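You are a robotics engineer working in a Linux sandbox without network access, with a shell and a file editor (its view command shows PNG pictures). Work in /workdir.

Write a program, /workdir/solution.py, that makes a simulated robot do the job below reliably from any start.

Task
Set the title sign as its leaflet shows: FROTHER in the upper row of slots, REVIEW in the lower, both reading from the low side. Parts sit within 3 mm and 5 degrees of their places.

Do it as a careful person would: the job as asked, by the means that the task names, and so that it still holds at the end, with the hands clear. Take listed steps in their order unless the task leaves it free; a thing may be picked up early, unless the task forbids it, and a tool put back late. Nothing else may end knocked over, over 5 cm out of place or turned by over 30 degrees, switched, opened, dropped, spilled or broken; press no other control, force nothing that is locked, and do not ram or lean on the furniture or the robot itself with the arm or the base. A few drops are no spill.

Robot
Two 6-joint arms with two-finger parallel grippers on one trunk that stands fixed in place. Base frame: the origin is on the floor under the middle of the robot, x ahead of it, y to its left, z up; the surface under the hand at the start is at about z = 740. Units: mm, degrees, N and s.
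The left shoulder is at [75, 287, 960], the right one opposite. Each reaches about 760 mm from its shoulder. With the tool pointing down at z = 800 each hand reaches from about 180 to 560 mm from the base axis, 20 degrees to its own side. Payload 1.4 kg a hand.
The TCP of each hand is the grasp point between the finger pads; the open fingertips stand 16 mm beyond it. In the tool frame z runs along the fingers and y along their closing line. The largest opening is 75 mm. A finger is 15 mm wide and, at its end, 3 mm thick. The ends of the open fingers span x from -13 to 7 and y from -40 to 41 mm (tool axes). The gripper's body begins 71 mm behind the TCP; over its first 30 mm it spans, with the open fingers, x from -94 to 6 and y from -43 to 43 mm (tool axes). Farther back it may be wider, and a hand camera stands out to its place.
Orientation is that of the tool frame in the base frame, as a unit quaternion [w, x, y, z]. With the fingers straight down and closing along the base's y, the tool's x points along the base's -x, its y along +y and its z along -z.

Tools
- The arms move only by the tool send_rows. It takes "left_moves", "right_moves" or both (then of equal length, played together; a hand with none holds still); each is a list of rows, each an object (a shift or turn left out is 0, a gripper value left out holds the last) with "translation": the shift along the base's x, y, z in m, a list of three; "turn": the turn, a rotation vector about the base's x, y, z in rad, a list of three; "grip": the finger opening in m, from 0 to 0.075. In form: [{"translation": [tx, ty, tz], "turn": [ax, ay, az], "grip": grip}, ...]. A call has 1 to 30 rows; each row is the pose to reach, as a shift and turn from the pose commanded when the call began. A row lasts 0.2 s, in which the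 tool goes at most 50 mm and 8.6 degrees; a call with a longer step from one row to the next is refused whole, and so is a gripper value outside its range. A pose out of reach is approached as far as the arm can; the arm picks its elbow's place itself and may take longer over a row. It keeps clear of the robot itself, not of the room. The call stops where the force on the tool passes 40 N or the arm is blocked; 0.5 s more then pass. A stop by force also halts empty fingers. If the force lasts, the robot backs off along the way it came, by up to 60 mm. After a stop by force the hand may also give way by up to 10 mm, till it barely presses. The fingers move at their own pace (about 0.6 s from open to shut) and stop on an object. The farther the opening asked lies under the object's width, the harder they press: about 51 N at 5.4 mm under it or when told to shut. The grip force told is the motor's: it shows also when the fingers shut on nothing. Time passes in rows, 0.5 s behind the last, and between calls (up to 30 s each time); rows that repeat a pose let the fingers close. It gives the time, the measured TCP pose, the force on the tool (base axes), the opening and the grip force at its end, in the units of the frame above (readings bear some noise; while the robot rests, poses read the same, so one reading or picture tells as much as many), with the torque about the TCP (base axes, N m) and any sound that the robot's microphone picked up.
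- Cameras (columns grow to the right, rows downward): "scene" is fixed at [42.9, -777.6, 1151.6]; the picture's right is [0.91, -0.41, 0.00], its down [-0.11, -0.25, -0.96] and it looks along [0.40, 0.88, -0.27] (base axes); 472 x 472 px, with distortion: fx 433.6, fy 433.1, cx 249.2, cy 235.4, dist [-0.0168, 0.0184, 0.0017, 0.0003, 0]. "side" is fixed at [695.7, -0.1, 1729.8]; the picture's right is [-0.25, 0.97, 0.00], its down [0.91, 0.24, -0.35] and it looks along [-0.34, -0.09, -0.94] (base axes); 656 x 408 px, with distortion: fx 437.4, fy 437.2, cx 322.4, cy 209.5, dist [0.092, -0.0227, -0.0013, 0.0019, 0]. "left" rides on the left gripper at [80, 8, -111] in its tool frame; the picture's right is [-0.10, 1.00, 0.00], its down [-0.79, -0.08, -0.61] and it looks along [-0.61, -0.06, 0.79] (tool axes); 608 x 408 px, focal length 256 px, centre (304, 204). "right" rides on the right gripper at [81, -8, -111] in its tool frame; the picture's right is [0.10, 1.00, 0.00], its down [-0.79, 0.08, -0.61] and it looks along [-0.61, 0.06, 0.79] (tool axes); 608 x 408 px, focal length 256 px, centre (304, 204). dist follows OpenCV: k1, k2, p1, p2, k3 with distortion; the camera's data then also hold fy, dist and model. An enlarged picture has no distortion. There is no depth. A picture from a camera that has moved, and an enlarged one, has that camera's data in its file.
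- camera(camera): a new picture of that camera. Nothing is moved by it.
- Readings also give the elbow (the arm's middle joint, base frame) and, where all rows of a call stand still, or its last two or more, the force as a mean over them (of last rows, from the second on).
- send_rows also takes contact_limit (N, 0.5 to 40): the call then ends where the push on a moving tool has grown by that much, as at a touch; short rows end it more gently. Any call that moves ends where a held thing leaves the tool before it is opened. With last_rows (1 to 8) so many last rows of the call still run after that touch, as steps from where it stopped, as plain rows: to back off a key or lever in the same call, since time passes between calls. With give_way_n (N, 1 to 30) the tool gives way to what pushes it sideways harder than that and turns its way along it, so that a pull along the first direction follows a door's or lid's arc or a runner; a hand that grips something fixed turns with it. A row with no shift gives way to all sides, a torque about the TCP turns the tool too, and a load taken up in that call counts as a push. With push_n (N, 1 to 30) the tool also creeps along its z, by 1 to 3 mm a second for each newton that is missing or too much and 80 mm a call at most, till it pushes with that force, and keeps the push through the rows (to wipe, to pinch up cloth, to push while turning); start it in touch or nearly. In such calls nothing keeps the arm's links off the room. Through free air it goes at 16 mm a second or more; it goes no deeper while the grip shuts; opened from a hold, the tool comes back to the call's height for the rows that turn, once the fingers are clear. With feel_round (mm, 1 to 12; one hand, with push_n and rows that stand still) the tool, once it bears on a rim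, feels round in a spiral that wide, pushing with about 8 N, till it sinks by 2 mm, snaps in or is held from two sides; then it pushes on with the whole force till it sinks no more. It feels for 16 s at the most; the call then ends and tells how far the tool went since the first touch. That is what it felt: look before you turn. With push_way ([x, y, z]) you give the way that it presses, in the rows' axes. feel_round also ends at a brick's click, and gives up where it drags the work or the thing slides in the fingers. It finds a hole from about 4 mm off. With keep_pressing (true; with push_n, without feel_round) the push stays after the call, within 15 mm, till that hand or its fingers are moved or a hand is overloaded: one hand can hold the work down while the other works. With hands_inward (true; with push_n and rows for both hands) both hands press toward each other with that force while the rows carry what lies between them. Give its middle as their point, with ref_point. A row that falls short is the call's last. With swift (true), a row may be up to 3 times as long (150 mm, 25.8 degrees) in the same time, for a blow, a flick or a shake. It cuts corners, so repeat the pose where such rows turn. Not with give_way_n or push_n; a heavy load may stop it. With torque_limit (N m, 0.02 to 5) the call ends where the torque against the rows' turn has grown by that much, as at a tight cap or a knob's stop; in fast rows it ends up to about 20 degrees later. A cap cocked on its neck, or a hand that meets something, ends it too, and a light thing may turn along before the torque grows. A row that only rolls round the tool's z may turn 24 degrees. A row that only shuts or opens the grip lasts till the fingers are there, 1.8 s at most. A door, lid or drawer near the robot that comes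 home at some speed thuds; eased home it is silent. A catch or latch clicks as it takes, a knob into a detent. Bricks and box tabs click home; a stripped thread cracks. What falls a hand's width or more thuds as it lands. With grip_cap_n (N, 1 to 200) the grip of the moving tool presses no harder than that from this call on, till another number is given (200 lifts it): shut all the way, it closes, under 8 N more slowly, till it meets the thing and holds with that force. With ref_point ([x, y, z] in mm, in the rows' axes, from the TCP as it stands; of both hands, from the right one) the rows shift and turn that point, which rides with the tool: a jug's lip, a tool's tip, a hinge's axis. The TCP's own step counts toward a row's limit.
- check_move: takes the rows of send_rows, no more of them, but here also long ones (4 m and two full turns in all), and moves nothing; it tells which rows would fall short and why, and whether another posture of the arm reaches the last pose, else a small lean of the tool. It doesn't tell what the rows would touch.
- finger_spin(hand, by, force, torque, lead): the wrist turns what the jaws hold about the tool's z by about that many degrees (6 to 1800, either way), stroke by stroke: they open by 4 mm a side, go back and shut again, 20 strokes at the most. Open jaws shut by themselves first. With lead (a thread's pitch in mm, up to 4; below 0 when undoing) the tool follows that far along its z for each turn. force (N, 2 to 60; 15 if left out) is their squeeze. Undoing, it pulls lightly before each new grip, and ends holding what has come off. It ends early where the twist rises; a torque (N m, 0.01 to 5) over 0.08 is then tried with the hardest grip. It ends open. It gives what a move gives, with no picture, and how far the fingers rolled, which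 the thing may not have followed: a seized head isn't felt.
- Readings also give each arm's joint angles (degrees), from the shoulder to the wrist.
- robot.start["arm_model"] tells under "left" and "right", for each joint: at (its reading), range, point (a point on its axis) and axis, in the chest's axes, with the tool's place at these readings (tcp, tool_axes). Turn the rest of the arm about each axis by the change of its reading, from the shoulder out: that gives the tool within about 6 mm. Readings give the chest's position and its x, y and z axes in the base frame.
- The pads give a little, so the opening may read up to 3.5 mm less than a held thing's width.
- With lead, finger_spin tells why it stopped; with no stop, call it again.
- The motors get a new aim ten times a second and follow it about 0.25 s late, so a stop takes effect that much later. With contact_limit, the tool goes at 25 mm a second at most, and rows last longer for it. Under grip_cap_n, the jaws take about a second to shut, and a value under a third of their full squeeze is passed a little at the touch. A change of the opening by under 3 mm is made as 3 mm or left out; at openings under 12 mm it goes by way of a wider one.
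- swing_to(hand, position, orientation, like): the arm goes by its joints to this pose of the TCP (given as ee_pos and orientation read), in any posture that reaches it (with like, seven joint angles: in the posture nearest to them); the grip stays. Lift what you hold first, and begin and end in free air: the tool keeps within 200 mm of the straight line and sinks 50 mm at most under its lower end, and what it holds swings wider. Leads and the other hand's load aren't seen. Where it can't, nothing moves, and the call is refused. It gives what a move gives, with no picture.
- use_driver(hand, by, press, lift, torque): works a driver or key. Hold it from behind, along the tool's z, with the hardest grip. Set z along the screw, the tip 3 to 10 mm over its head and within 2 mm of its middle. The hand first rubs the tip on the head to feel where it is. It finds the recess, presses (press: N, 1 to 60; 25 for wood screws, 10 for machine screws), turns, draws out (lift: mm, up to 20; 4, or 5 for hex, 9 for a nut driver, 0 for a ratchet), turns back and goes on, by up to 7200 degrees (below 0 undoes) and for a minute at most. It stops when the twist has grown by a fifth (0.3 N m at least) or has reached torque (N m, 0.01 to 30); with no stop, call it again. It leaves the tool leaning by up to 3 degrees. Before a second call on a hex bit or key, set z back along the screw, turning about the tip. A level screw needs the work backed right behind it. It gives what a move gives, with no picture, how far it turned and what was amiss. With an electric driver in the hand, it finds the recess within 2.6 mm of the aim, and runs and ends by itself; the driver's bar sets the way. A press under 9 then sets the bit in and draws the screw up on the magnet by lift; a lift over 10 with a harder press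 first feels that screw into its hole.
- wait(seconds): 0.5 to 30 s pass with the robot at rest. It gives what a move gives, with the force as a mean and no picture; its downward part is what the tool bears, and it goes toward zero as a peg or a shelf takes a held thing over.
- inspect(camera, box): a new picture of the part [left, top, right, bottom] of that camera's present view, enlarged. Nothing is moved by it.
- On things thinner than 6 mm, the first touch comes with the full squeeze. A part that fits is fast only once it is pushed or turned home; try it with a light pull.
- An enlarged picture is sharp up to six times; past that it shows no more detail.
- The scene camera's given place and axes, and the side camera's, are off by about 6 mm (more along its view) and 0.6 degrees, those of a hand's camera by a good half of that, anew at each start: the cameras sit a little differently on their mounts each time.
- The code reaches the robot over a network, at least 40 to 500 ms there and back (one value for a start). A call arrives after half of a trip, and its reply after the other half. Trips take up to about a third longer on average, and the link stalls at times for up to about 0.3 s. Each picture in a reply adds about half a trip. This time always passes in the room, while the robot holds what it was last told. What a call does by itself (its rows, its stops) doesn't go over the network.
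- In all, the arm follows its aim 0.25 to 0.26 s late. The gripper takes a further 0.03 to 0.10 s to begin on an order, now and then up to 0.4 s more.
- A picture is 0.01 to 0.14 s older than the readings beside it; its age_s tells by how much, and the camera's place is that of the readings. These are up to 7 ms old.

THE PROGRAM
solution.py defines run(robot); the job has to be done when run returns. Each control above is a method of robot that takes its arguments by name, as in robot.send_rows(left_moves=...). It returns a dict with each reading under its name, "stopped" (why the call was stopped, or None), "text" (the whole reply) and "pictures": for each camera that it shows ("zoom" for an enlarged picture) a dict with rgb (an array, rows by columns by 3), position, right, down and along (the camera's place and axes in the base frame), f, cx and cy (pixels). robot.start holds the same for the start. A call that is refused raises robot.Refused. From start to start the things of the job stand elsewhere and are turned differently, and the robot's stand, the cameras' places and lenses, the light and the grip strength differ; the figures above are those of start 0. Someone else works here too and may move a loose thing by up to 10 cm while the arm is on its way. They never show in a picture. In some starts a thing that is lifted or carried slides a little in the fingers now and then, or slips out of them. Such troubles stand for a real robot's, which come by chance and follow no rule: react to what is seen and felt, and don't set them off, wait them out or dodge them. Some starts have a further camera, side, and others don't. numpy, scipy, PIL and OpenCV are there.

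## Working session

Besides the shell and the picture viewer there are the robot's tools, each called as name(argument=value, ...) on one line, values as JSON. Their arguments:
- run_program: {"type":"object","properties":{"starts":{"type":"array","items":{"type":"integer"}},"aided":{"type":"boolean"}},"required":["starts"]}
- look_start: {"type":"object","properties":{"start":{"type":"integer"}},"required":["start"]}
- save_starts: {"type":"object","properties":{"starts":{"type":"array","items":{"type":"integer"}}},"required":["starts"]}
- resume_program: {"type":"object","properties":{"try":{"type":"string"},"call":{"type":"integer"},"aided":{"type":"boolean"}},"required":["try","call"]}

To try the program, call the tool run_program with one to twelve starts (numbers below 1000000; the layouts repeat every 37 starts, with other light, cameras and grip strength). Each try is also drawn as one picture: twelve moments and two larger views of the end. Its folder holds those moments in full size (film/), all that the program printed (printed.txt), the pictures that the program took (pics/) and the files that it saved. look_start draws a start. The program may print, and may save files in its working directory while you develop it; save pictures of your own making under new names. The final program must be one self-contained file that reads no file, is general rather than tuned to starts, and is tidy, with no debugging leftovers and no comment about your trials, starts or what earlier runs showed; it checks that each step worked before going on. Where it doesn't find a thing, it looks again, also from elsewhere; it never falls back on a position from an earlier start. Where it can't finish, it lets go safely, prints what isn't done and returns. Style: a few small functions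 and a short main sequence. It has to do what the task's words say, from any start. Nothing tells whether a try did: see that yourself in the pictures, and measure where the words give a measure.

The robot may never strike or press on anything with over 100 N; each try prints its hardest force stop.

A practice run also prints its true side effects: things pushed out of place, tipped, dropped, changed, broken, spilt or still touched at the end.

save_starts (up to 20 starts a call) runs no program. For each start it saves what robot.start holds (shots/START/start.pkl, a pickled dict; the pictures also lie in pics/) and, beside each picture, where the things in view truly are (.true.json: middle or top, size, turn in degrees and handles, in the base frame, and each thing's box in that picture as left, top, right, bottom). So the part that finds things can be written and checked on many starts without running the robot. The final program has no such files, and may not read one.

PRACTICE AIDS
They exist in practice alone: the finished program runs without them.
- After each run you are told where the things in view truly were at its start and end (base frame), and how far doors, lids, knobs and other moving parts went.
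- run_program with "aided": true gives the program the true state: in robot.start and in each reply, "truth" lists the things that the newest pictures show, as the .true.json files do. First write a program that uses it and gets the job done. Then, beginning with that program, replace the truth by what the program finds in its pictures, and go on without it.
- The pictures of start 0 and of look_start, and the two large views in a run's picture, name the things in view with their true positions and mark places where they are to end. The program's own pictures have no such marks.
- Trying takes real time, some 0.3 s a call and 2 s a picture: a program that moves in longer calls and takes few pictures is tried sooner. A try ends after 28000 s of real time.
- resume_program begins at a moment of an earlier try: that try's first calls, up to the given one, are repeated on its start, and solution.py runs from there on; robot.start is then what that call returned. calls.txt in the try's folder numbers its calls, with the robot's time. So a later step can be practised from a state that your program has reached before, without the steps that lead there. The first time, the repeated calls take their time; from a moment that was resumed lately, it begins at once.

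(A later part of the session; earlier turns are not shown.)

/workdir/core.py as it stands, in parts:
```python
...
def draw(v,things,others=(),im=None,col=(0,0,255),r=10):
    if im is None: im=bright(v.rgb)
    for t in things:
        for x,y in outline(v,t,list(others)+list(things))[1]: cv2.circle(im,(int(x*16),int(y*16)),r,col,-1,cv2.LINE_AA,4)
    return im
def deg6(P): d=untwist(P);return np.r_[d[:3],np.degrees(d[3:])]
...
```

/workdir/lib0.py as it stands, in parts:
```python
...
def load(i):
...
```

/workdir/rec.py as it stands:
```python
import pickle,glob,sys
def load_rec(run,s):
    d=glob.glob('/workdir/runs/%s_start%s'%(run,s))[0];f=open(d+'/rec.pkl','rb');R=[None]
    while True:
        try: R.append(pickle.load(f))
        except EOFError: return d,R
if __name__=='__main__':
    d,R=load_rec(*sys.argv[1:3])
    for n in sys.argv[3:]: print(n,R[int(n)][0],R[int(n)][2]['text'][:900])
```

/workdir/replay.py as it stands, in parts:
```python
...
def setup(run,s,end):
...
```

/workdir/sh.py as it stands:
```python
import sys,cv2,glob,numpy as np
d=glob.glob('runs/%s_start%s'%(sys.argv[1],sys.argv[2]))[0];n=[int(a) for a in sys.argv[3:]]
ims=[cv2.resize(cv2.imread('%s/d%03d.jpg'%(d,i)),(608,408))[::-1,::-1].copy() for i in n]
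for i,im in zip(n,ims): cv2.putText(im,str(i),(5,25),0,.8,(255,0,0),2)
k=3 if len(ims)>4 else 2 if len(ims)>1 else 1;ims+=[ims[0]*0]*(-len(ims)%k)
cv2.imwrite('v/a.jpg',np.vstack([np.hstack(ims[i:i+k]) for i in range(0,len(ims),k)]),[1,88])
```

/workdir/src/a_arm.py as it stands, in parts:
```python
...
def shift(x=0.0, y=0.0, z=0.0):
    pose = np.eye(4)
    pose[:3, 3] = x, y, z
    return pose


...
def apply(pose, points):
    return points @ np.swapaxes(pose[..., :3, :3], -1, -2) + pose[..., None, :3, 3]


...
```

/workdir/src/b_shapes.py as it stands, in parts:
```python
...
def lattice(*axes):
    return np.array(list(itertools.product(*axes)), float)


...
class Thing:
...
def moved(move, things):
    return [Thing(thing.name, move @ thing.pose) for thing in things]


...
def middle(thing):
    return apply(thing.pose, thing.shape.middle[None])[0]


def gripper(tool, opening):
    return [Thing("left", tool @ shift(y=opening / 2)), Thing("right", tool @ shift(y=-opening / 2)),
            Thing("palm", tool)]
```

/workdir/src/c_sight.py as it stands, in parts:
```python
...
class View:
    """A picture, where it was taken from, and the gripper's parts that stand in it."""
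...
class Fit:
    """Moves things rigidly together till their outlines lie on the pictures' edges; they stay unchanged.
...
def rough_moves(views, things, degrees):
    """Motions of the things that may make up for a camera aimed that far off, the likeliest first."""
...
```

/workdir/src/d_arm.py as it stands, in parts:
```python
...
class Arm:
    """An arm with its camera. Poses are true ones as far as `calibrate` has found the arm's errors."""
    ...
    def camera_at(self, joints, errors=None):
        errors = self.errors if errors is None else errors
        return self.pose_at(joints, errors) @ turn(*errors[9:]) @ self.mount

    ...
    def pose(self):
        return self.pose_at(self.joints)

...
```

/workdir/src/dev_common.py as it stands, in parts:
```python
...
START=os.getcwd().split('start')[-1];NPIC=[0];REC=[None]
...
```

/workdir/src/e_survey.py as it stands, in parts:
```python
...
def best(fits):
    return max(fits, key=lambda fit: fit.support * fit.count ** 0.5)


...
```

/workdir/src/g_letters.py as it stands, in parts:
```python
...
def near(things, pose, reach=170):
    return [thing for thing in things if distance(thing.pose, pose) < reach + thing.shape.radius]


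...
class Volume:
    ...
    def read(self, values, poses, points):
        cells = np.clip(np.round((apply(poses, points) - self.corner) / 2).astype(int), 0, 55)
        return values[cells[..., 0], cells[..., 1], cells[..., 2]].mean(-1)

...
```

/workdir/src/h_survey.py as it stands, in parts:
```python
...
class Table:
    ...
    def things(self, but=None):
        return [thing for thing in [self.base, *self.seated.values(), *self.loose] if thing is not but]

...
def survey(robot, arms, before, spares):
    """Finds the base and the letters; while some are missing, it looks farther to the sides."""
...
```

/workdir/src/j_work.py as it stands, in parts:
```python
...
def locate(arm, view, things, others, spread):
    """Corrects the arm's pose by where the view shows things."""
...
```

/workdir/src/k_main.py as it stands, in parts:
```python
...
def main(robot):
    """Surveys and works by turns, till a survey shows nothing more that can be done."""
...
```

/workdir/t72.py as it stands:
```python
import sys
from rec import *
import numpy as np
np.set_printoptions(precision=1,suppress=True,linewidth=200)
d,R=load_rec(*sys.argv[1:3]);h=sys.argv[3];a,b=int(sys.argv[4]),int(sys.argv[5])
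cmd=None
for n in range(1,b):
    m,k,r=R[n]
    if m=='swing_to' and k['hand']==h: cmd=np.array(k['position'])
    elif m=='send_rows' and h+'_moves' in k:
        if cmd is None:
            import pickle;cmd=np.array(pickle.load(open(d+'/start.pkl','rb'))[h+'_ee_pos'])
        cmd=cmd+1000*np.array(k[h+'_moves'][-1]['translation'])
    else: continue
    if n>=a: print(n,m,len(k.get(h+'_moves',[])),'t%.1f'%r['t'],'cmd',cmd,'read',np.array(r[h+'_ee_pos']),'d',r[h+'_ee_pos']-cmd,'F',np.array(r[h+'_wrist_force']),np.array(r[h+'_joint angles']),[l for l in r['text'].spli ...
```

run_program(starts=[1,4,5,11,23,24], aided=true)

```text
start 1: the program ran to its end; ended at 683 s after 316 calls; force stops 0; side effects: none; picture: runs/028_start1/film.png
truly, at the start (base frame, mm): stepped sign base middle [581.0, -119.0, 781.0], turned -92.0 degrees; f letter block middle [476.0, -236.0, 771.0], turned 49.0 degrees; r letter block middle [381.0, 10.0, 771.0], turned -95.0 degrees; o letter block middle [294.0, 111.0, 771.0], turned -37.0 degrees; t letter block middle [491.0, -150.0, 771.0], turned 144.0 degrees; h letter block middle [463.0, 7.0, 771.0], turned 179.0 degrees; e letter block middle [296.0, -120.0, 771.0], turned 102.0 degrees; r letter block middle [432.0, -175.0, 771.0], turned 13.0 degrees; r letter block middle [355.0, -140.0, 771.0], turned -120.0 degrees; e letter block middle [485.0, -325.0, 771.0], turned -34.0 degrees; v letter block middle [670.0, -149.0, 771.0], turned 157.0 degrees; i letter block middle [399.0, -241.0, 771.0], turned -55.0 degrees; e letter block middle [403.0, -45.0, 771.0], turned -62.0 degrees; w letter block middle [475.0, -47.0, 771.0], turned -94.0 degrees; l letter block middle [330.0, -230.0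, 771.0], turned -71.0 degrees; p letter block middle [330.0, -5.0, 771.0], turned -75.0 degrees
truly, at the end (base frame, mm): stepped sign base middle [581.0, -119.0, 781.0], turned -92.0 degrees; f letter block middle [610.0, 9.0, 842.0], turned -93.0 degrees; r letter block middle [557.0, -11.0, 782.0], turned -91.0 degrees; o letter block middle [606.0, -77.0, 842.0], turned -92.0 degrees; t letter block middle [606.0, -120.0, 842.0], turned 88.0 degrees; h letter block middle [605.0, -163.0, 842.0], turned 88.0 degrees; e letter block middle [552.0, -183.0, 782.0], turned -92.0 degrees; r letter block middle [602.0, -249.0, 842.0], turned -92.0 degrees; r letter block middle [609.0, -34.0, 842.0], turned -92.0 degrees; e letter block middle [603.0, -206.0, 842.0], turned -92.0 degrees; v letter block middle [554.0, -97.0, 782.0], turned -92.0 degrees; i letter block middle [553.0, -140.0, 782.0], turned -92.0 degrees; e letter block middle [555.0, -54.0, 782.0], turned -92.0 degrees; w letter block middle [551.0, -226.0, 782.0], turned -92.0 degrees; tamper box middle [385.0, -375.0, 760.0], turned 0.0 degrees; address label middle [555.0, -410.0, 815.0], turned -90.0 degrees
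The sign is set.

start 4: the program ran to its end; ended at 702 s after 323 calls; force stops 0; side effects: none; picture: runs/028_start4/film.png
truly, at the start (base frame, mm): stepped sign base middle [613.0, -162.0, 781.0], turned -82.0 degrees; f letter block middle [401.0, -19.0, 771.0], turned 97.0 degrees; r letter block middle [320.0, -200.0, 771.0], turned 114.0 degrees; o letter block middle [485.0, -321.0, 771.0], turned -66.0 degrees; t letter block middle [510.0, -211.0, 771.0], turned -59.0 degrees; h letter block middle [493.0, -42.0, 771.0], turned -73.0 degrees; e letter block middle [460.0, -169.0, 771.0], turned -121.0 degrees; r letter block middle [325.0, -34.0, 771.0], turned 64.0 degrees; r letter block middle [379.0, -411.0, 771.0], turned 111.0 degrees; e letter block middle [448.0, -108.0, 771.0], turned -75.0 degrees; v letter block middle [508.0, -393.0, 771.0], turned 9.0 degrees; i letter block middle [381.0, -81.0, 771.0], turned -144.0 degrees; e letter block middle [641.0, -416.0, 771.0], turned -140.0 degrees; w letter block middle [383.0, -238.0, 771.0], turned 66.0 degrees; l letter block middle [330.0, -330.0, 771.0], turned -71.0 degrees; orange t-shirt middle [360.0, 345.0, 749.0], its own corners (two of the hem, then the upper outer ends) [[388.0, 361.0, 748.0], [465.0, 439.0, 755.0], [440.0, 121.0, 741.0], [461.0, 412.0, 748.0]], the middle of its top edge [484.0, 376.0, 742.0], 46% lying open
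truly, at the end (base frame, mm): stepped sign base middle [613.0, -162.0, 781.0], turned -82.0 degrees; f letter block middle [619.0, -32.0, 842.0], turned -82.0 degrees; r letter block middle [656.0, -287.0, 842.0], turned -82.0 degrees; o letter block middle [631.0, -116.0, 842.0], turned -82.0 degrees; t letter block middle [637.0, -159.0, 842.0], turned -82.0 degrees; h letter block middle [644.0, -201.0, 842.0], turned -82.0 degrees; e letter block middle [577.0, -103.0, 782.0], turned -82.0 degrees; r letter block middle [625.0, -74.0, 842.0], turned -82.0 degrees; r letter block middle [571.0, -60.0, 782.0], turned -82.0 degrees; e letter block middle [650.0, -244.0, 842.0], turned -82.0 degrees; v letter block middle [583.0, -145.0, 782.0], turned 98.0 degrees; i letter block middle [589.0, -188.0, 782.0], turned -82.0 degrees; e letter block middle [596.0, -230.0, 782.0], turned -82.0 degrees; w letter block middle [602.0, -273.0, 782.0], turned 98.0 degrees; l letter block middle [330.0, -330.0, 771.0], turned -71.0 degrees; tamper box middle [385.0, -475.0, 760.0], turned 0.0 degrees
The sign is set.

start 5: the program ran to its end; ended at 742 s after 335 calls; force stops 0; side effects: none; picture: runs/028_start5/film.png
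truly, at the start (base frame, mm): stepped sign base middle [617.0, -180.0, 781.0], turned -96.0 degrees; f letter block middle [342.0, -194.0, 771.0], turned 166.0 degrees; r letter block middle [357.0, -135.0, 771.0], turned 93.0 degrees; o letter block middle [341.0, 26.0, 771.0], turned 4.0 degrees; t letter block middle [382.0, -313.0, 771.0], turned 22.0 degrees; h letter block middle [495.0, 4.0, 771.0], turned -80.0 degrees; e letter block middle [443.0, -31.0, 771.0], turned -91.0 degrees; r letter block middle [450.0, -294.0, 771.0], turned 62.0 degrees; r letter block middle [449.0, -187.0, 771.0], turned 34.0 degrees; e letter block middle [425.0, -101.0, 771.0], turned -33.0 degrees; v letter block middle [312.0, -121.0, 771.0], turned -28.0 degrees; i letter block middle [497.0, -243.0, 771.0], turned 97.0 degrees; e letter block middle [489.0, -65.0, 771.0], turned -46.0 degrees; w letter block middle [372.0, 105.0, 771.0], turned -69.0 degrees; l letter block middle [330.0, -280.0, 771.0], turned -71.0 degrees; p letter block middle [330.0, -55.0, 771.0], turned -75.0 degrees
truly, at the end (base frame, mm): stepped sign base middle [615.0, -180.0, 781.0], turned -96.0 degrees; f letter block middle [653.0, -54.0, 842.0], turned -96.0 degrees; r letter block middle [599.0, -70.0, 782.0], turned -96.0 degrees; o letter block middle [644.0, -140.0, 842.0], turned -96.0 degrees; t letter block middle [640.0, -182.0, 842.0], turned 84.0 degrees; h letter block middle [636.0, -225.0, 842.0], turned -96.0 degrees; e letter block middle [632.0, -268.0, 842.0], turned -96.0 degrees; r letter block middle [628.0, -311.0, 842.0], turned -95.0 degrees; r letter block middle [648.0, -97.0, 842.0], turned -96.0 degrees; e letter block middle [582.0, -242.0, 782.0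], turned -96.0 degrees; v letter block middle [591.0, -156.0, 782.0], turned -96.0 degrees; i letter block middle [587.0, -199.0, 782.0], turned 84.0 degrees; e letter block middle [595.0, -113.0, 782.0], turned -96.0 degrees; w letter block middle [578.0, -284.0, 782.0], turned -96.0 degrees; tamper box middle [385.0, -425.0, 760.0], turned 0.0 degrees; address label middle [555.0, -460.0, 815.0], turned -90.0 degrees
The sign is set.

start 11: the program ran to its end; ended at 2649 s after 1376 calls; force stops 0; side effects: none; picture: runs/028_start11/film.png
truly, at the start (base frame, mm): stepped sign base middle [590.0, -130.0, 781.0], turned -90.0 degrees; f letter block middle [474.0, -54.0, 771.0], turned 105.0 degrees; r letter block middle [368.0, 57.0, 771.0], turned 25.0 degrees; o letter block middle [313.0, -122.0, 771.0], turned 75.0 degrees; t letter block middle [381.0, -306.0, 771.0], turned -32.0 degrees; h letter block middle [455.0, 9.0, 771.0], turned 151.0 degrees; e letter block middle [422.0, -150.0, 771.0], turned -58.0 degrees; r letter block middle [506.0, -322.0, 771.0], turned 60.0 degrees; r letter block middle [482.0, -173.0, 771.0], turned -15.0 degrees; e letter block middle [438.0, 63.0, 771.0], turned -11.0 degrees; v letter block middle [686.0, -84.0, 771.0], turned 155.0 degrees; i letter block middle [681.0, -297.0, 771.0], turned 132.0 degrees; e letter block middle [320.0, 6.0, 771.0], turned 22.0 degrees; w letter block middle [395.0, -234.0, 771.0], turned -33.0 degrees; l letter block middle [330.0, -280.0, 771.0], turned -71.0 degrees; p letter block middle [330.0, -55.0, 771.0], turned -75.0 degrees
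truly, at the end (base frame, mm): stepped sign base middle [487.0, -102.0, 781.0], turned -87.0 degrees; f letter block middle [506.0, 28.0, 842.0], turned -87.0 degrees; r letter block middle [518.0, -229.0, 842.0], turned -87.0 degrees; o letter block middle [510.0, -58.0, 842.0], turned -87.0 degrees; t letter block middle [512.0, -101.0, 842.0], turned -87.0 degrees; h letter block middle [514.0, -143.0, 842.0], turned 93.0 degrees; e letter block middle [463.0, -168.0, 782.0], turned -88.0 degrees; r letter block middle [455.0, 4.0, 782.0], turned -87.0 degrees; r letter block middle [508.0, -15.0, 842.0], turned -87.0 degrees; e letter block middle [516.0, -187.0, 842.0], turned -87.0 degrees; v letter block middle [724.0, -86.0, 769.0], turned 173.0 degrees; i letter block middle [462.0, -125.0, 782.0], turned 93.0 degrees; e letter block middle [457.0, -39.0, 782.0], turned -87.0 degrees; w letter block middle [465.0, -211.0, 782.0], turned -87.0 degrees; tamper box middle [385.0, -425.0, 760.0], turned 0.0 degrees; address label middle [555.0, -460.0, 815.0], turned -90.0 degrees
Looking again, as the V was not caught.
Looking again, as the right arm can't reach.
Looking again, as the V can't be moved out of the way.
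Looking again, as the V can't be moved out of the way.
Not done: V (REVIEW, slot 3)

start 23: the program ran to its end; ended at 1056 s after 451 calls; force stops 0; side effects: none; picture: runs/028_start23/film.png
truly, at the start (base frame, mm): stepped sign base middle [577.0, -57.0, 781.0], turned -90.0 degrees; f letter block middle [422.0, 16.0, 771.0], turned -123.0 degrees; r letter block middle [370.0, -169.0, 771.0], turned 137.0 degrees; o letter block middle [318.0, 65.0, 771.0], turned -132.0 degrees; t letter block middle [418.0, -264.0, 771.0], turned -29.0 degrees; h letter block middle [376.0, 68.0, 771.0], turned -15.0 degrees; e letter block middle [385.0, -64.0, 771.0], turned 44.0 degrees; r letter block middle [439.0, -167.0, 771.0], turned 120.0 degrees; r letter block middle [472.0, -223.0, 771.0], turned 40.0 degrees; e letter block middle [448.0, -65.0, 771.0], turned 131.0 degrees; v letter block middle [644.0, -309.0, 771.0], turned -122.0 degrees; i letter block middle [316.0, -149.0, 771.0], turned 97.0 degrees; e letter block middle [654.0, -124.0, 771.0], turned -91.0 degrees; w letter block middle [440.0, 116.0, 771.0], turned -162.0 degrees; l letter block middle [330.0, -230.0, 771.0], turned -71.0 degrees; p letter block middle [330.0, -5.0, 771.0], turned -75.0 degrees
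truly, at the end (base frame, mm): stepped sign base middle [577.0, -58.0, 781.0], turned -90.0 degrees; f letter block middle [601.0, 71.0, 842.0], turned -90.0 degrees; r letter block middle [601.0, 28.0, 842.0], turned -90.0 degrees; o letter block middle [601.0, -15.0, 842.0], turned -90.0 degrees; t letter block middle [602.0, -57.0, 842.0], turned -90.0 degrees; h letter block middle [602.0, -101.0, 842.0], turned -90.0 degrees; e letter block middle [549.0, 7.0, 782.0], turned -90.0 degrees; r letter block middle [603.0, -187.0, 842.0], turned -90.0 degrees; r letter block middle [549.0, 49.0, 782.0], turned -89.0 degrees; e letter block middle [550.0, -123.0, 782.0], turned -90.0 degrees; v letter block middle [550.0, -36.0, 782.0], turned -90.0 degrees; i letter block middle [550.0, -79.0, 782.0], turned 90.0 degrees; e letter block middle [602.0, -144.0, 842.0], turned -90.0 degrees; w letter block middle [550.0, -165.0, 782.0], turned -90.0 degrees; address label middle [555.0, -410.0, 815.0], turned -90.0 degrees; tamper box middle [385.0, -375.0, 760.0], turned 0.0 degrees
The sign is set.

start 24: the program ran to its end; ended at 1347 s after 530 calls; force stops 0; side effects: none; picture: runs/028_start24/film.png
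truly, at the start (base frame, mm): stepped sign base middle [490.0, -30.0, 781.0], turned -90.0 degrees; f letter block middle [378.0, 59.0, 771.0], turned -53.0 degrees; r letter block middle [383.0, -21.0, 771.0], turned -92.0 degrees; o letter block middle [303.0, 56.0, 771.0], turned -101.0 degrees; t letter block middle [362.0, 120.0, 771.0], turned -45.0 degrees; h letter block middle [578.0, -21.0, 771.0], turned -131.0 degrees; e letter block middle [306.0, -16.0, 771.0], turned 152.0 degrees; r letter block middle [293.0, -240.0, 771.0], turned 155.0 degrees; r letter block middle [213.0, -234.0, 771.0], turned -64.0 degrees; e letter block middle [198.0, -89.0, 771.0], turned -40.0 degrees; v letter block middle [370.0, -196.0, 771.0], turned -113.0 degrees; i letter block middle [576.0, -127.0, 771.0], turned -22.0 degrees; e letter block middle [329.0, 176.0, 771.0], turned 123.0 degrees; w letter block middle [349.0, -112.0, 771.0], turned 137.0 degrees; p letter block middle [230.0, 45.0, 771.0], turned -75.0 degrees; l letter block middle [230.0, -180.0, 771.0], turned -71.0 degrees
truly, at the end (base frame, mm): stepped sign base middle [490.0, -30.0, 781.0], turned -90.0 degrees; f letter block middle [515.0, 98.0, 842.0], turned -90.0 degrees; r letter block middle [515.0, 56.0, 842.0], turned -89.0 degrees; o letter block middle [514.0, 13.0, 842.0], turned -90.0 degrees; t letter block middle [515.0, -30.0, 842.0], turned -90.0 degrees; h letter block middle [515.0, -73.0, 842.0], turned -90.0 degrees; e letter block middle [515.0, -117.0, 842.0], turned -90.0 degrees; r letter block middle [515.0, -159.0, 842.0], turned -90.0 degrees; r letter block middle [463.0, 77.0, 782.0], turned -90.0 degrees; e letter block middle [463.0, -94.0, 782.0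], turned -91.0 degrees; v letter block middle [463.0, -9.0, 782.0], turned -91.0 degrees; i letter block middle [462.0, -52.0, 782.0], turned -90.0 degrees; e letter block middle [463.0, 35.0, 782.0], turned -90.0 degrees; w letter block middle [463.0, -138.0, 782.0], turned 91.0 degrees; address label middle [455.0, -360.0, 815.0], turned -90.0 degrees; label feeder middle [481.0, -360.0, 777.0], turned -90.0 degrees
Looking again, as the O has shifted in the hand.
Looking again, as the E doesn't get down to the table.
The sign is set.
```

```bash
cd /workdir && grep "TROUBLE\|SURVEY\|blocker\|MISS\|===== [VI]" runs/028_start11/log.txt | cut -c1-190; sed -n '/SURVEY/,/TROUBLE/p' runs/028_start11/log.txt | head -20 | cut -c1-200
```

```text
56 SURVEY base [ 593.6 -122.6] -89.6 seated  loose R(511,-315,60) T(386,-301,148) I(686,-290,133) L(334,-275,-70) W(399,-228,147) R(486,-167,-15) E(426,-144,-58) O(316,-117,75) V(690,-76,-24
56 ===== I 1 right 12 tilt 39.0  start 1.0 [ 686. -290.  740.] -> [ 490. -250.  740.]
67 ===== V 1 right 12 tilt 48.0 high start 2.0 [689.8 -76.2 740. ] -> [415. -50. 740.]
74 TROUBLE the V was not caught
129 SURVEY base [ 593.6 -122.6] -89.6 seated  loose R(511,-315,60) T(386,-301,-32) L(334,-275,-70) I(493,-246,121) W(399,-228,147) R(486,-166,-15) E(426,-144,-57) O(316,-117,75) F(477,-48,10
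285 blocker I
285 ===== I 1 right 20.0 tilt 21.1  start 0.0 [ 493.  -246.   739.9] -> [ 415. -300.  740.]
296 blocker E
376 SURVEY base [ 484.  -120.3] -89.5 seated FROTHERRE loose I(420,-300,150) L(336,-274,-70) W(400,-228,147) E(398,-150,-61) P(335,-49,-75) V(700,-76,173)
376 ===== V 2 right 12 tilt 58.9 high start 0.0 [700.  -75.8 754.8] -> [351.3  24.3 755.6]
378 TROUBLE the right arm can't reach
521 SURVEY base [ 484.  -120.3] -89.5 seated FROTHERRE loose I(420,-300,-30) L(336,-275,-70) W(401,-228,147) E(398,-150,-60) P(335,-49,-75)
521 ===== I 1 right 20.0 tilt 20.9  start 0.0 [ 419.8 -300.1  739.7] -> [ 457.2 -142.   750. ]
558 RES W [np.float64(-6.0), np.float64(12.0)] [0. 0.] [ 1.5 -3.7 12.9] MISS
563 RES W [np.float64(-6.0), np.float64(12.0)] [0.  1.3] [ 1.7 -2.6 13. ] MISS
621 SURVEY base [ 484.3 -121.6] -89.6 seated FROTHERREIEW loose L(336,-275,-70) P(335,-50,-75) V(768,-295,-13)
671 SURVEY base [ 484.3 -121.6] -89.6 seated FROTHERREIEW loose L(336,-275,-70) P(335,-50,-75) V(442,-189,90)
721 SURVEY base [ 484.3 -121.7] -89.6 seated FROTHERREIEW loose L(336,-275,-70) P(335,-50,-75) V(768,-314,-91)
789 SURVEY base [ 578.7 -123.5] -88.0 seated FROTHERREIEW loose L(335,-274,-70) P(334,-49,-74) V(700,-76,175)
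860 SURVEY base [ 491.4 -118.4] -87.0 seated FROTHERREIEW loose L(336,-275,-71) P(335,-50,-75) V(757,-318,-63)
929 SURVEY base [ 579.5 -117. ] -85.6 seated FROTHERREIEW loose L(336,-274,-71) P(335,-50,-75) V(700,-77,-6)
1001 SURVEY base [ 490.  -109.2] -85.4 seated FROTHERREIEW loose L(335,-275,-71) P(335,-50,-75) V(453,-197,-87)
1001 blocker V
1001 TROUBLE the V can't be moved out of the way
1099 SURVEY base [ 490.1 -109.3] -85.4 seated FROTHERREIEW loose L(336,-275,-70) P(335,-50,-75) V(452,-197,94)
1099 blocker V
1099 TROUBLE the V can't be moved out of the way
1153 SURVEY base [ 490.  -109.2] -85.4 seated FROTHERREIEW loose L(335,-275,-71) P(335,-50,-75) V(760,-322,-55)
1221 SURVEY base [ 581.5 -106.4] -86.5 seated FROTHERREIEW loose L(335,-273,-71) P(334,-49,-75) V(700,-76,-6)
1289 SURVEY base [ 493.4 -101.2] -86.7 seated FROTHERREIEW loose L(336,-275,-71) P(335,-50,-75) V(759,-320,-63)
1357 SURVEY base [ 582.1 -101. ] -86.9 seated FROTHERREIEW loose L(335,-275,-71) P(335,-50,-75) V(701,-77,174)
56 SURVEY base [ 593.6 -122.6] -89.6 seated  loose R(511,-315,60) T(386,-301,148) I(686,-290,133) L(334,-275,-70) W(399,-228,147) R(486,-167,-15) E(426,-144,-58) O(316,-117,75) V(690,-76,-24) F(477,-4
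56 ===== I 1 right 12 tilt 39.0  start 1.0 [ 686. -290.  740.] -> [ 490. -250.  740.]
58 locate base I s0.67 n119 [0.1 3.5 2.  0.4 0.  0.1] #1
59 high -1.8
59 at grasp [ 0.6  1.6 -1.8  0.3 -0.2 -0.1]
60 opening 11.2 12
62 convey [888. 906. 906. 846. 824.]
64 in hand I s0.60 n116 [ 1.6  1.9 -1.1  0.6  0.6  1.3] #2
65 down [ 0.3 -2.3 -0.2 -0.2  0.2  0.6]
67 ===== V 1 right 12 tilt 48.0 high start 2.0 [689.8 -76.2 740. ] -> [415. -50. 740.]
69 locate base V s0.40 n119 [ -5.4 -11.7  14.5   0.8   0.4   0. ] #3
70 high -4.0
71 high -4.4
72 high -1.1
72 at grasp [-2.7 -0.9 -1.2 -0.2  0.5  0.1]
73 opening 0.0 12
74 TROUBLE the V was not caught
129 SURVEY base [ 593.6 -122.6] -89.6 seated  loose R(511,-315,60) T(386,-301,-32) L(334,-275,-70) I(493,-246,121) W(399,-228,147) R(486,-166,-15) E(426,-144,-57) O(316,-117,75) F(477,-48,105) P(333,-
129 ===== F 2 right 12 tilt 21.0  start 0.0 [477.2 -47.6 740.1] -> [440. -50. 740.]
131 locate F s0.66 n184 [ 2.4  1.1  1.4 -0.1 -0.9 -0.5] #4
```

View /workdir/runs/028_start11/film.png

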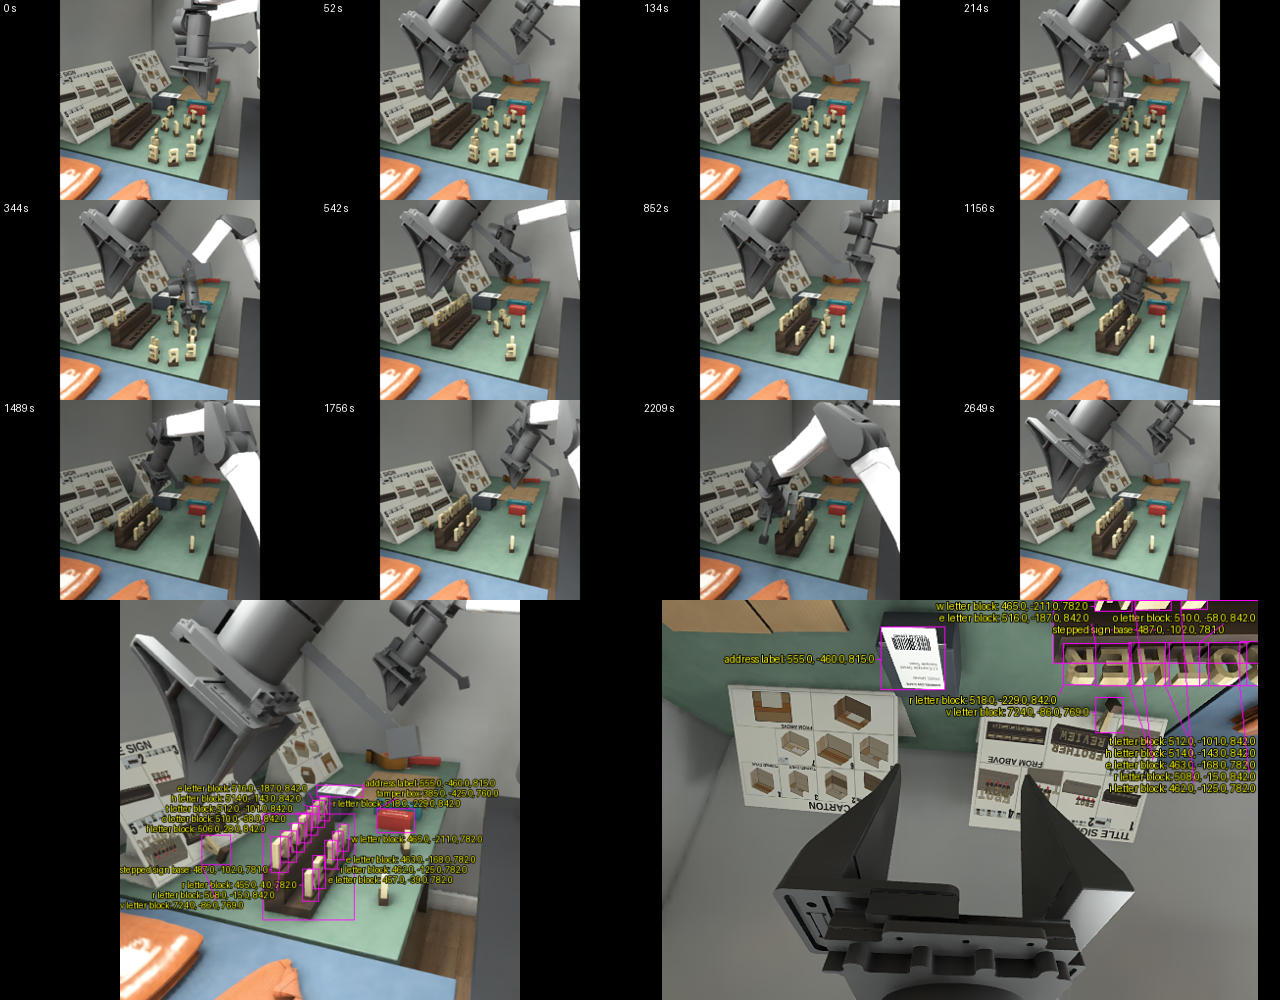

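```bash
cd /workdir && python3 sh.py 028 11 1 3 && python3 t72.py 028 11 right 66 76 | cut -c1-220; python3 - <<'E'
from rec import *
d,R=load_rec('028','11')
for n in range(60,80):
    m,k,r=R[n]
    if m=='inspect': print(n,k,[(t['name'][0],t['centre'],t['yaw']) for t in r['truth'] if t['name'][0] in 'v'])
E
```

```text
66 send_rows 2 t105.0 cmd [ 486.  -250.9  784.9] read [ 488.2 -249.7  794.1] d [2.2 1.2 9.2] F [-0.2 -1.1  0.8] [ 15.   36.1   0.  104.1  25.3 125.6  75.7] []
67 send_rows 7 t107.0 cmd [ 487.5 -249.4  976.8] read [ 487.6 -248.8  969.2] d [ 0.1  0.6 -7.6] F [-0.5 -0.3 -0.8] [ 15.1  24.7   0.   79.2  62.7 125.6  75.7] []
68 send_rows 23 t113.4 cmd [680.2 -83.1 861.5] read [681.6 -83.1 865.2] d [ 1.4 -0.   3.7] F [-3.  -0.9  0.3] [ 22.   62.5   0.   48.1  20.  105.8  18.2] []
70 send_rows 19 t118.3 cmd [667.5 -77.7 827.7] read [666.  -77.9 823.6] d [-1.5 -0.2 -4.1] F [ 0.4  0.2 -0.1] [ 23.   61.3   0.   60.1   9.3 106.3  19.2] []
71 send_rows 9 t120.8 cmd [667.4 -77.7 829.7] read [665.6 -77.7 823.3] d [-1.8  0.  -6.4] F [ 2.5  1.4 -0.4] [ 23.1  61.2   0.   60.4   9.1 106.3  19.2] []
72 send_rows 9 t123.2 cmd [667.4 -77.7 829.9] read [665.7 -78.  826.9] d [-1.7 -0.3 -3. ] F [-0.2  0.7 -0.4] [ 23.   60.7   0.   60.6   9.4 106.3  19.2] []
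73 send_rows 2 t124.4 cmd [667.4 -77.7 829.9] read [666.  -78.  827.2] d [-1.4 -0.3 -2.7] F [1.  0.4 0.7] [ 23.   60.7   0.   60.5   9.4 106.3  19.2] []
74 send_rows 2 t125.8 cmd [667.4 -77.7 829.9] read [666.2 -78.1 827.3] d [-1.2 -0.4 -2.6] F [ 1.4  0.9 -0.4] [ 23.   60.7   0.   60.5   9.3 106.3  19.2] []
62 {'camera': 'right', 'box': [206, 90, 422, 234]} [('v', [686.0, -84.0, 771.0], 155.0)]
64 {'camera': 'right', 'box': [206, 90, 422, 234]} [('v', [686.0, -84.0, 771.0], 155.0)]
69 {'camera': 'right', 'box': [121, 0, 526, 271]} [('v', [686.0, -84.0, 771.0], 155.0)]
```

View /workdir/v/a.jpg

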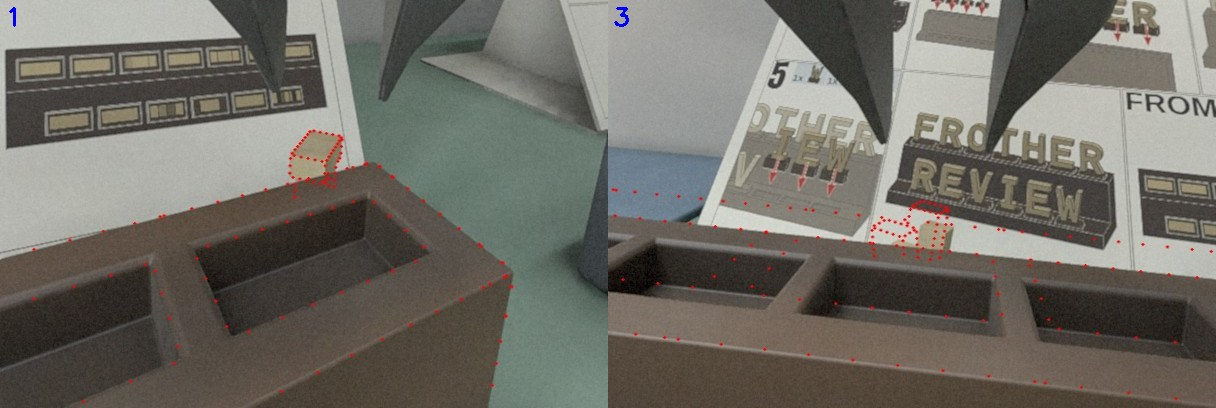

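```bash
cd /workdir && cat > t73.py <<'E'
import glob,re,numpy as np
np.set_printoptions(precision=1,suppress=True,linewidth=200)
rows=[]
for f in sorted(glob.glob('runs/02[3-9]_*/log.txt')+glob.glob('runs/03*/log.txt')):
    L=open(f).read().split('\n')
    for i,l in enumerate(L):
        m=re.match(r'(\d+) locate (.*) s([\d.]+) n(\d+) \[(.*)\] #(\d+)',l)
        if m:
            d=np.array(m[5].split(),float)
            rows.append((f.split('/')[1],int(m[1]),m[2],float(m[3]),int(m[4]),d,int(m[6]),any('TROUBLE' in x for x in L[i:i+7])))
print(len(rows))
S=np.array([r[3] for r in rows]);D=np.array([np.linalg.norm(r[5][:3]) for r in rows])
print('support',np.percentile(S,[1,2,5,10,50]).round(2).tolist(),'dist',np.percentile(D,[50,90,95,98,99]))
for r,s,d in zip(rows,S,D):
    if s<0.47 or d>10.5: print(*r[:5],r[5],'#%d'%r[6],'T'*r[7])
E
python3 t73.py; python3 - <<'E'
from rec import *
d,R=load_rec('028','11');last=None
for n in range(60,400):
    m,k,r=R[n]
    if m=='inspect':
        v=[(t['centre'],t['yaw']) for t in r['truth'] if t['name'][0] in 'v']
        if v and v!=last: print(n,v);last=v
E
python3 t72.py 028 11 right 74 82 | cut -c1-220
```

```text
1313
support [0.43, 0.46, 0.51, 0.55, 0.66] dist [2.3 4.8 5.9 7.5 9.3]
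023_start10 269 V 0.43 182 [-1.5  0.1  5.7 -1.2  0.3  0.4] #63 
023_start10 308 base T H E R V I 0.46 299 [-2.5  0.   0.6 -0.4  0.4  0.4] #79 
023_start14 130 base R 0.37 94 [-3.  -1.6 -0.2  0.1 -0.1 -1. ] #5 T
024_start18 227 base O E E V 0.45 593 [ 0.9 -0.3  1.9 -0.2 -0.3 -0.4] #53 T
024_start22 182 V 0.15 183 [ 10.4 -15.7   0.4   0.1  -0.2  -0.9] #41 T
025_start14 71 base R 0.41 89 [ 0.4 -5.7 -6.9  2.1  0.4 -0.2] #4 
025_start14 361 V 0.44 183 [-1.3  1.1  0.5 -1.4  0.5  0. ] #76 
025_start14 383 base O T H E E V 0.4 361 [-0.3  1.1  1.3  2.1  0.8  0.8] #86 
025_start14 464 V 0.46 151 [ 0.4  2.6  2.  -0.2  0.5  0.6] #100 T
025_start14 664 V 0.46 150 [-0.5  3.9  4.5  0.6  3.8 -0.5] #106 
025_start14 677 V 0.07 184 [ 5.5 -1.5 19.2 -0.   0.5  6.4] #109 T
025_start14 760 V 0.45 183 [ 0.2 -1.4  2.7 -1.4 -0.3  0.1] #116 
025_start2 278 O 0.35 94 [-5.7  1.7 14.7 -0.5  1.5  0.2] #60 T
025_start2 359 F 0.17 178 [-11.7 -18.1  12.9   3.2  -0.1   0.9] #67 T
025_start2 476 R 0.11 141 [  0.  -17.4  -4.3   0.2  -0.5   0.5] #83 T
025_start7 124 O 0.08 146 [13.   4.9 24.9  0.7  0.4  0.1] #3 T
025_start7 350 V 0.46 182 [ 1.2 -0.8  0.7 -0.7 -0.1 -0.1] #70 
025_start7 372 base O T H E E V 0.46 332 [ 0.3 -1.8 -0.2  0.2 -0.1 -0.2] #80 
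026_start12 429 base H E R I E 0.42 163 [-2.6 -1.2  0.2  0.4  0.2 -1.5] #94 
026_start2 1181 base H E R 0.45 632 [-2.  -2.1  1.2 -0.   0.7  0.3] #101 
027_start15 74 base 0.72 114 [ -3.3 -12.   -3.7  -1.7  -0.1   0.1] #9 
027_start15 76 base 0.73 137 [ 4.2 10.8  5.1  0.5  0.   0. ] #11 
027_start20 280 base H E R 0.27 654 [-1.1 -3.6 -1.  -1.9 -1.1  0.1] #68 T
027_start20 496 base H E R I E 0.16 545 [-0.8 -7.6  8.9 -1.7 -0.2  0.9] #101 T
028_start11 69 base V 0.4 119 [ -5.4 -11.7  14.5   0.8   0.4   0. ] #3 T
028_start11 378 V 0.5 150 [ 0.4 -6.2 12.  -0.2  0.6  0.1] #75 T
028_start11 862 base F R O R 0.46 776 [ 1.6 -0.2 -1.6  0.3  0.1 -0.1] #106 
028_start11 1291 base F R O R E 0.46 945 [ 1.9  0.7 -0.1  0.3 -0.1 -0. ] #114 
028_start11 1359 base F R O R 0.45 809 [ 1.9 -0.4 -0.4  0.3  0.1 -0.3] #116 
028_start24 397 E 0.45 190 [-4.8 -1.1  0.9  0.1  0.3 -0.4] #91 
62 [([686.0, -84.0, 771.0], 155.0)]
80 [([724.0, -86.0, 769.0], 173.0)]
74 send_rows 2 t125.8 cmd [667.4 -77.7 829.9] read [666.2 -78.1 827.3] d [-1.2 -0.4 -2.6] F [ 1.4  0.9 -0.4] [ 23.   60.7   0.   60.5   9.3 106.3  19.2] []
77 send_rows 6 t129.6 cmd [ 662.5  -79.6 1002. ] read [661.9 -78.6 990.8] d [ -0.6   1.  -11.2] F [-3.4 -2.4 -1.8] [ 23.1  52.7   0.   39.9  35.  106.3  19.1] []
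78 swing_to 0 t130.4 cmd [ 662.7  -80.  1002.4] read [ 663.1  -79.1 1001.7] d [ 0.4  0.9 -0.7] F [-4.1 -1.7 -0.7] [ 23.   52.4   0.   38.5  35.7 106.3  19.1] []
79 send_rows 14 t133.8 cmd [ 380. -360. 1090.] read [ 383.6 -360.3 1090.7] d [ 3.6 -0.3  0.7] F [ 0.2 -0.1  0.9] [-10.7 -11.1   0.   95.5  55.3  89.6  -0.6] []
```

```bash
cd /workdir && sed -n '40,60p' replay.py; cat core.py | head -20; cat > t74.py <<'E'
"""replay the first survey, then a close look"""
from replay import *
import time
Rb,arms=setup('028','11',56);import replay;replay.T0=time.time()
core.LOG=lambda *a:None
core.VIEWS=lambda *a:None
d,R=load_rec('028','11')
tv=[(n,R[n][1]) for n in range(1,56) if R[n][0]=='inspect' and R[n][1]['camera']!='scene' and R[n][1]['box'][1]==150]
F=sorted(glob.glob(d+'/pics/*_zoom.png'),key=lambda f:int(f.split('/')[-1].split('_')[0]))
def pic(n):
    p=dict(R[n][2]['pictures']['zoom']);p['rgb']=cv2.imread(F[sum(x[0]=='inspect' for x in R[1:n])])[...,::-1].copy();return p
print(tv)
T=survey(Rb,arms,None,[])
pickle.dump(([a.errors for a in arms],[a.mount for a in arms],[(t.name,t.pose) for t in T.things()],pic(69),R[68][2]),open('t74.pkl','wb'))
E
OMP_NUM_THREADS=1 python3 t74.py
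```

```text
    T0_=pickle.load(open(sorted(glob.glob('runs/%s_start%s/table*.pkl'%tuple(sys.argv[1:3])),key=lambda f:int(f.split('table')[-1][:-4]))[0],'rb'));b0=[t for r in R[1:50] for t in r[2].get('truth',[]) if 'sign base' in t['name']][0]
    sg=sign_at(standing(*np.array(b['centre'][:2])+T0_['base'][:2,3]-b0['centre'][:2]+5,b['yaw']),PLACES[:int(sys.argv[4])])
    T=core.survey(Rb,arms,Table(sg[0],sg[1:],None,None),[])
    print('\nseated',''.join(l.name for l in T.seated.values()),'loose',*['%s(%.0f,%.0f,%.0f)'%(l.name,*l.pose[:3,3]) for l in T.loose],'%.0fs'%(time.time()-T0))
import glob,os,sys
_skip=os.environ.get('UPTO','z')
def LOG(*a):
    if os.environ.get('V'): print(*['s%.2f n%d'%(x.support,x.count) if isinstance(x,Fit) else '%.1f'%x if isinstance(x,float) else x for x in a if not isinstance(x,(View,list))])
def SURVEYED(T): pass
def VIEWS(*a): pass
for _f in sorted(glob.glob('/workdir/src/?_*.py')):
    if os.path.basename(_f)[0]<=_skip: exec(compile(open(_f).read(),_f,'exec'))
np.set_printoptions(precision=2,suppress=True,linewidth=200)
def bright(rgb): return (255*(rgb[:,:,::-1]/255.)**0.6).astype(np.uint8).copy()
def draw(v,things,others=(),im=None,col=(0,0,255),r=10):
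    if im is None: im=bright(v.rgb)
    for t in things:
        for x,y in outline(v,t,list(others)+list(things))[1]: cv2.circle(im,(int(x*16),int(y*16)),r,col,-1,cv2.LINE_AA,4)
    return im
def deg6(P): d=untwist(P);return np.r_[d[:3],np.degrees(d[3:])]
def truth_things(truth):
    out=[]
    for t in truth:
        if 'centre' not in t: continue
[(10, {'camera': 'left', 'box': [182, 150, 426, 313]}), (34, {'camera': 'right', 'box': [182, 150, 426, 313]})]
tour left 1 3s
tour right 1 3s
```

```bash
cd /workdir && cat > t75.py <<'E'
from core import *
import pickle
from rec import load_rec
d,R=load_rec('028','11')
class Rb: start=pickle.load(open(d+'/start.pkl','rb'))
errs,mounts,things,pic,rep=pickle.load(open('t74.pkl','rb'))
a=Arm(Rb,'right');a.errors,a.mount=errs[1],mounts[1];a.read(rep)
things=[Thing(*t) for t in things];cam=a.camera_at(a.joints);v=View(pic,cam,gripper(cam@inv(a.mount),a.opening))
V=[t for t in things if t.name=='V'][0];around=near(things,V.pose);marks=near(around,V.pose,70);print([t.name for t in marks],things[0].pose[:3,3])
centre = middle(marks[0])
moves = [shift(*apply(move, centre[None])[0] - centre) for move in rough_moves([v], marks, 5.5)[:6]]
ims=[draw(v,marks,around,r=18)]
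for m in [np.eye(4)]+moves:
    f=Fit([v],moved(m,marks),[5,5,4,1,1,1],(12,7,4,3),[o for o in around if o not in marks])
    print(m[:3,3],'->',deg6(inv(marks[0].pose)@f.pose),'%.2f'%f.support,f.count)
fs=[]
for m in lattice((-8,0,8),(-8,0,8),(-8,0,8)):
    f=Fit([v],moved(shift(*m),marks),[5,5,4,1,1,1],(12,7,4,3),[o for o in around if o not in marks]);fs.append(f)
for f in sorted(fs,key=lambda f:-f.support)[:6]: print('grid',deg6(inv(marks[0].pose)@f.pose),'%.2f'%f.support,f.count)
f=best(fs);ims.append(draw(v,moved(f.pose@inv(marks[0].pose),marks),r=18))
cv2.imwrite('v/a.jpg',np.hstack(ims)[::-1,::-1])
E
OMP_NUM_THREADS=1 python3 t75.py
```

```text
['base', 'V'] [ 593.6  -122.58  740.  ]
[0. 0. 0.] -> [-0.15 -3.03  1.01 -1.29  0.93  1.28] 0.28 134
[ 0.77 -0.3   0.52] -> [-0.16 -2.93  0.96 -1.27  0.98  1.36] 0.27 134
[-4.52  3.28 10.49] -> [-1.87  3.49  3.82 -0.06 -0.01 -0.58] 0.62 149
[ 0.46 -0.02  0.25] -> [ 0.   -1.59  0.15 -0.97  1.06  1.44] 0.28 132
[-4.23  2.92 10.8 ] -> [-1.84  3.25  3.95 -0.12  0.01 -0.53] 0.62 150
[  4.86  -2.39 -10.7 ] -> [  1.89   5.37 -11.07  -0.96   0.6    0.36] 0.18 149
[-4.76  3.46 10.29] -> [-1.26  3.94  3.55 -0.03  0.24 -0.15] 0.64 152
grid [-1.21  3.91  3.56 -0.04  0.26 -0.12] 0.66 151
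grid [-1.22  4.02  3.5  -0.01  0.26 -0.12] 0.65 152
grid [-7.4   1.68  4.68 -0.75  0.22 -0.18] 0.52 147
grid [ 6.42 -0.97  5.99 -1.42  0.06 -0.44] 0.52 142
grid [ 6.65  9.56  0.61  1.08  0.15 -0.31] 0.51 163
grid [-8.16  3.84  3.55 -0.61  0.28 -0.08] 0.51 153
```

View /workdir/v/a.jpg

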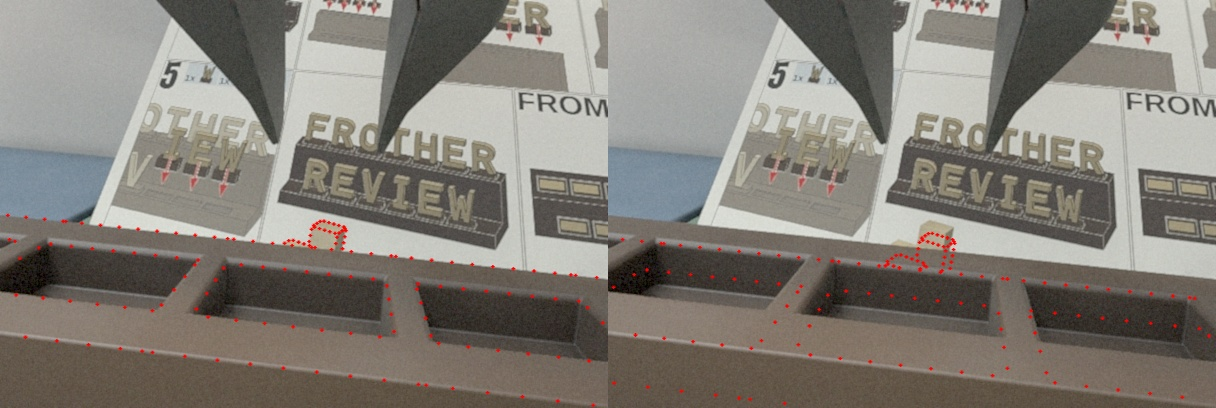

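```bash
cd /workdir && mkdir -p looks && cat > mock.py <<'E'
"""mock.py RUN START upto: replays a recorded try offline and dumps every locate()"""
from core import *
import core,pickle,time
from rec import load_rec
class Done(BaseException): pass
class Mock:
    class Refused(Exception): pass
    def __init__(s,run,st,upto):
        s.d,s.R=load_rec(run,st);s.start=pickle.load(open(s.d+'/start.pkl','rb'));s.n=s.k=0;s.upto=min(upto,len(s.R)-1)
        s.F=sorted(glob.glob(s.d+'/pics/*_zoom.png'),key=lambda f:int(f.split('/')[-1].split('_')[0]))
    def __getattr__(s,m):
        def call(**k):
            s.n+=1
            if s.n>s.upto: raise Done('end')
            mm,kk,r=s.R[s.n]
            if mm!=m: raise Done('diverged at %d'%s.n)
            if m=='inspect':
                r=dict(r);p=dict(r['pictures']['zoom']);p['rgb']=cv2.imread(s.F[s.k])[...,::-1].copy();s.k+=1;r['pictures']={'zoom':p}
            return r
        return call
if __name__=='__main__':
    rb=Mock(sys.argv[1],sys.argv[2],int(sys.argv[3]));old=core.locate;t0=time.time()
    def loc(arm,view,things,others,spread):
        pickle.dump(dict(png=cv2.imencode('.png',view.rgb)[1],pose=view.pose,f=view.focal,c=view.centre,hand=view.hand,tool=arm.pose,
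            things=[(t.name,t.pose) for t in things],others=[(t.name,t.pose) for t in others if t not in things],spread=spread),open('looks/%s_%s_%04d.pkl'%(*sys.argv[1:3],rb.n),'wb'))
        return old(arm,view,things,others,spread)
    core.locate=loc
    try: core.main(rb)
    except Done as e: print(sys.argv[1:],e,time.time()-t0)
E
export OMP_NUM_THREADS=1; (timeout 560 python3 mock.py 028 11 380 & timeout 560 python3 mock.py 027 20 500 & wait); ls looks | wc -l
```

```text
Looking again, as the V was not caught.
Looking again, as the right arm can't reach.
['028', '11', '380'] end 242.1202573776245
Looking again, as the O has shifted in the hand.
Looking again, as the base is not where it was.
Looking again, as the base is not where it was.
['027', '20', '500'] end 310.0129566192627
90
```

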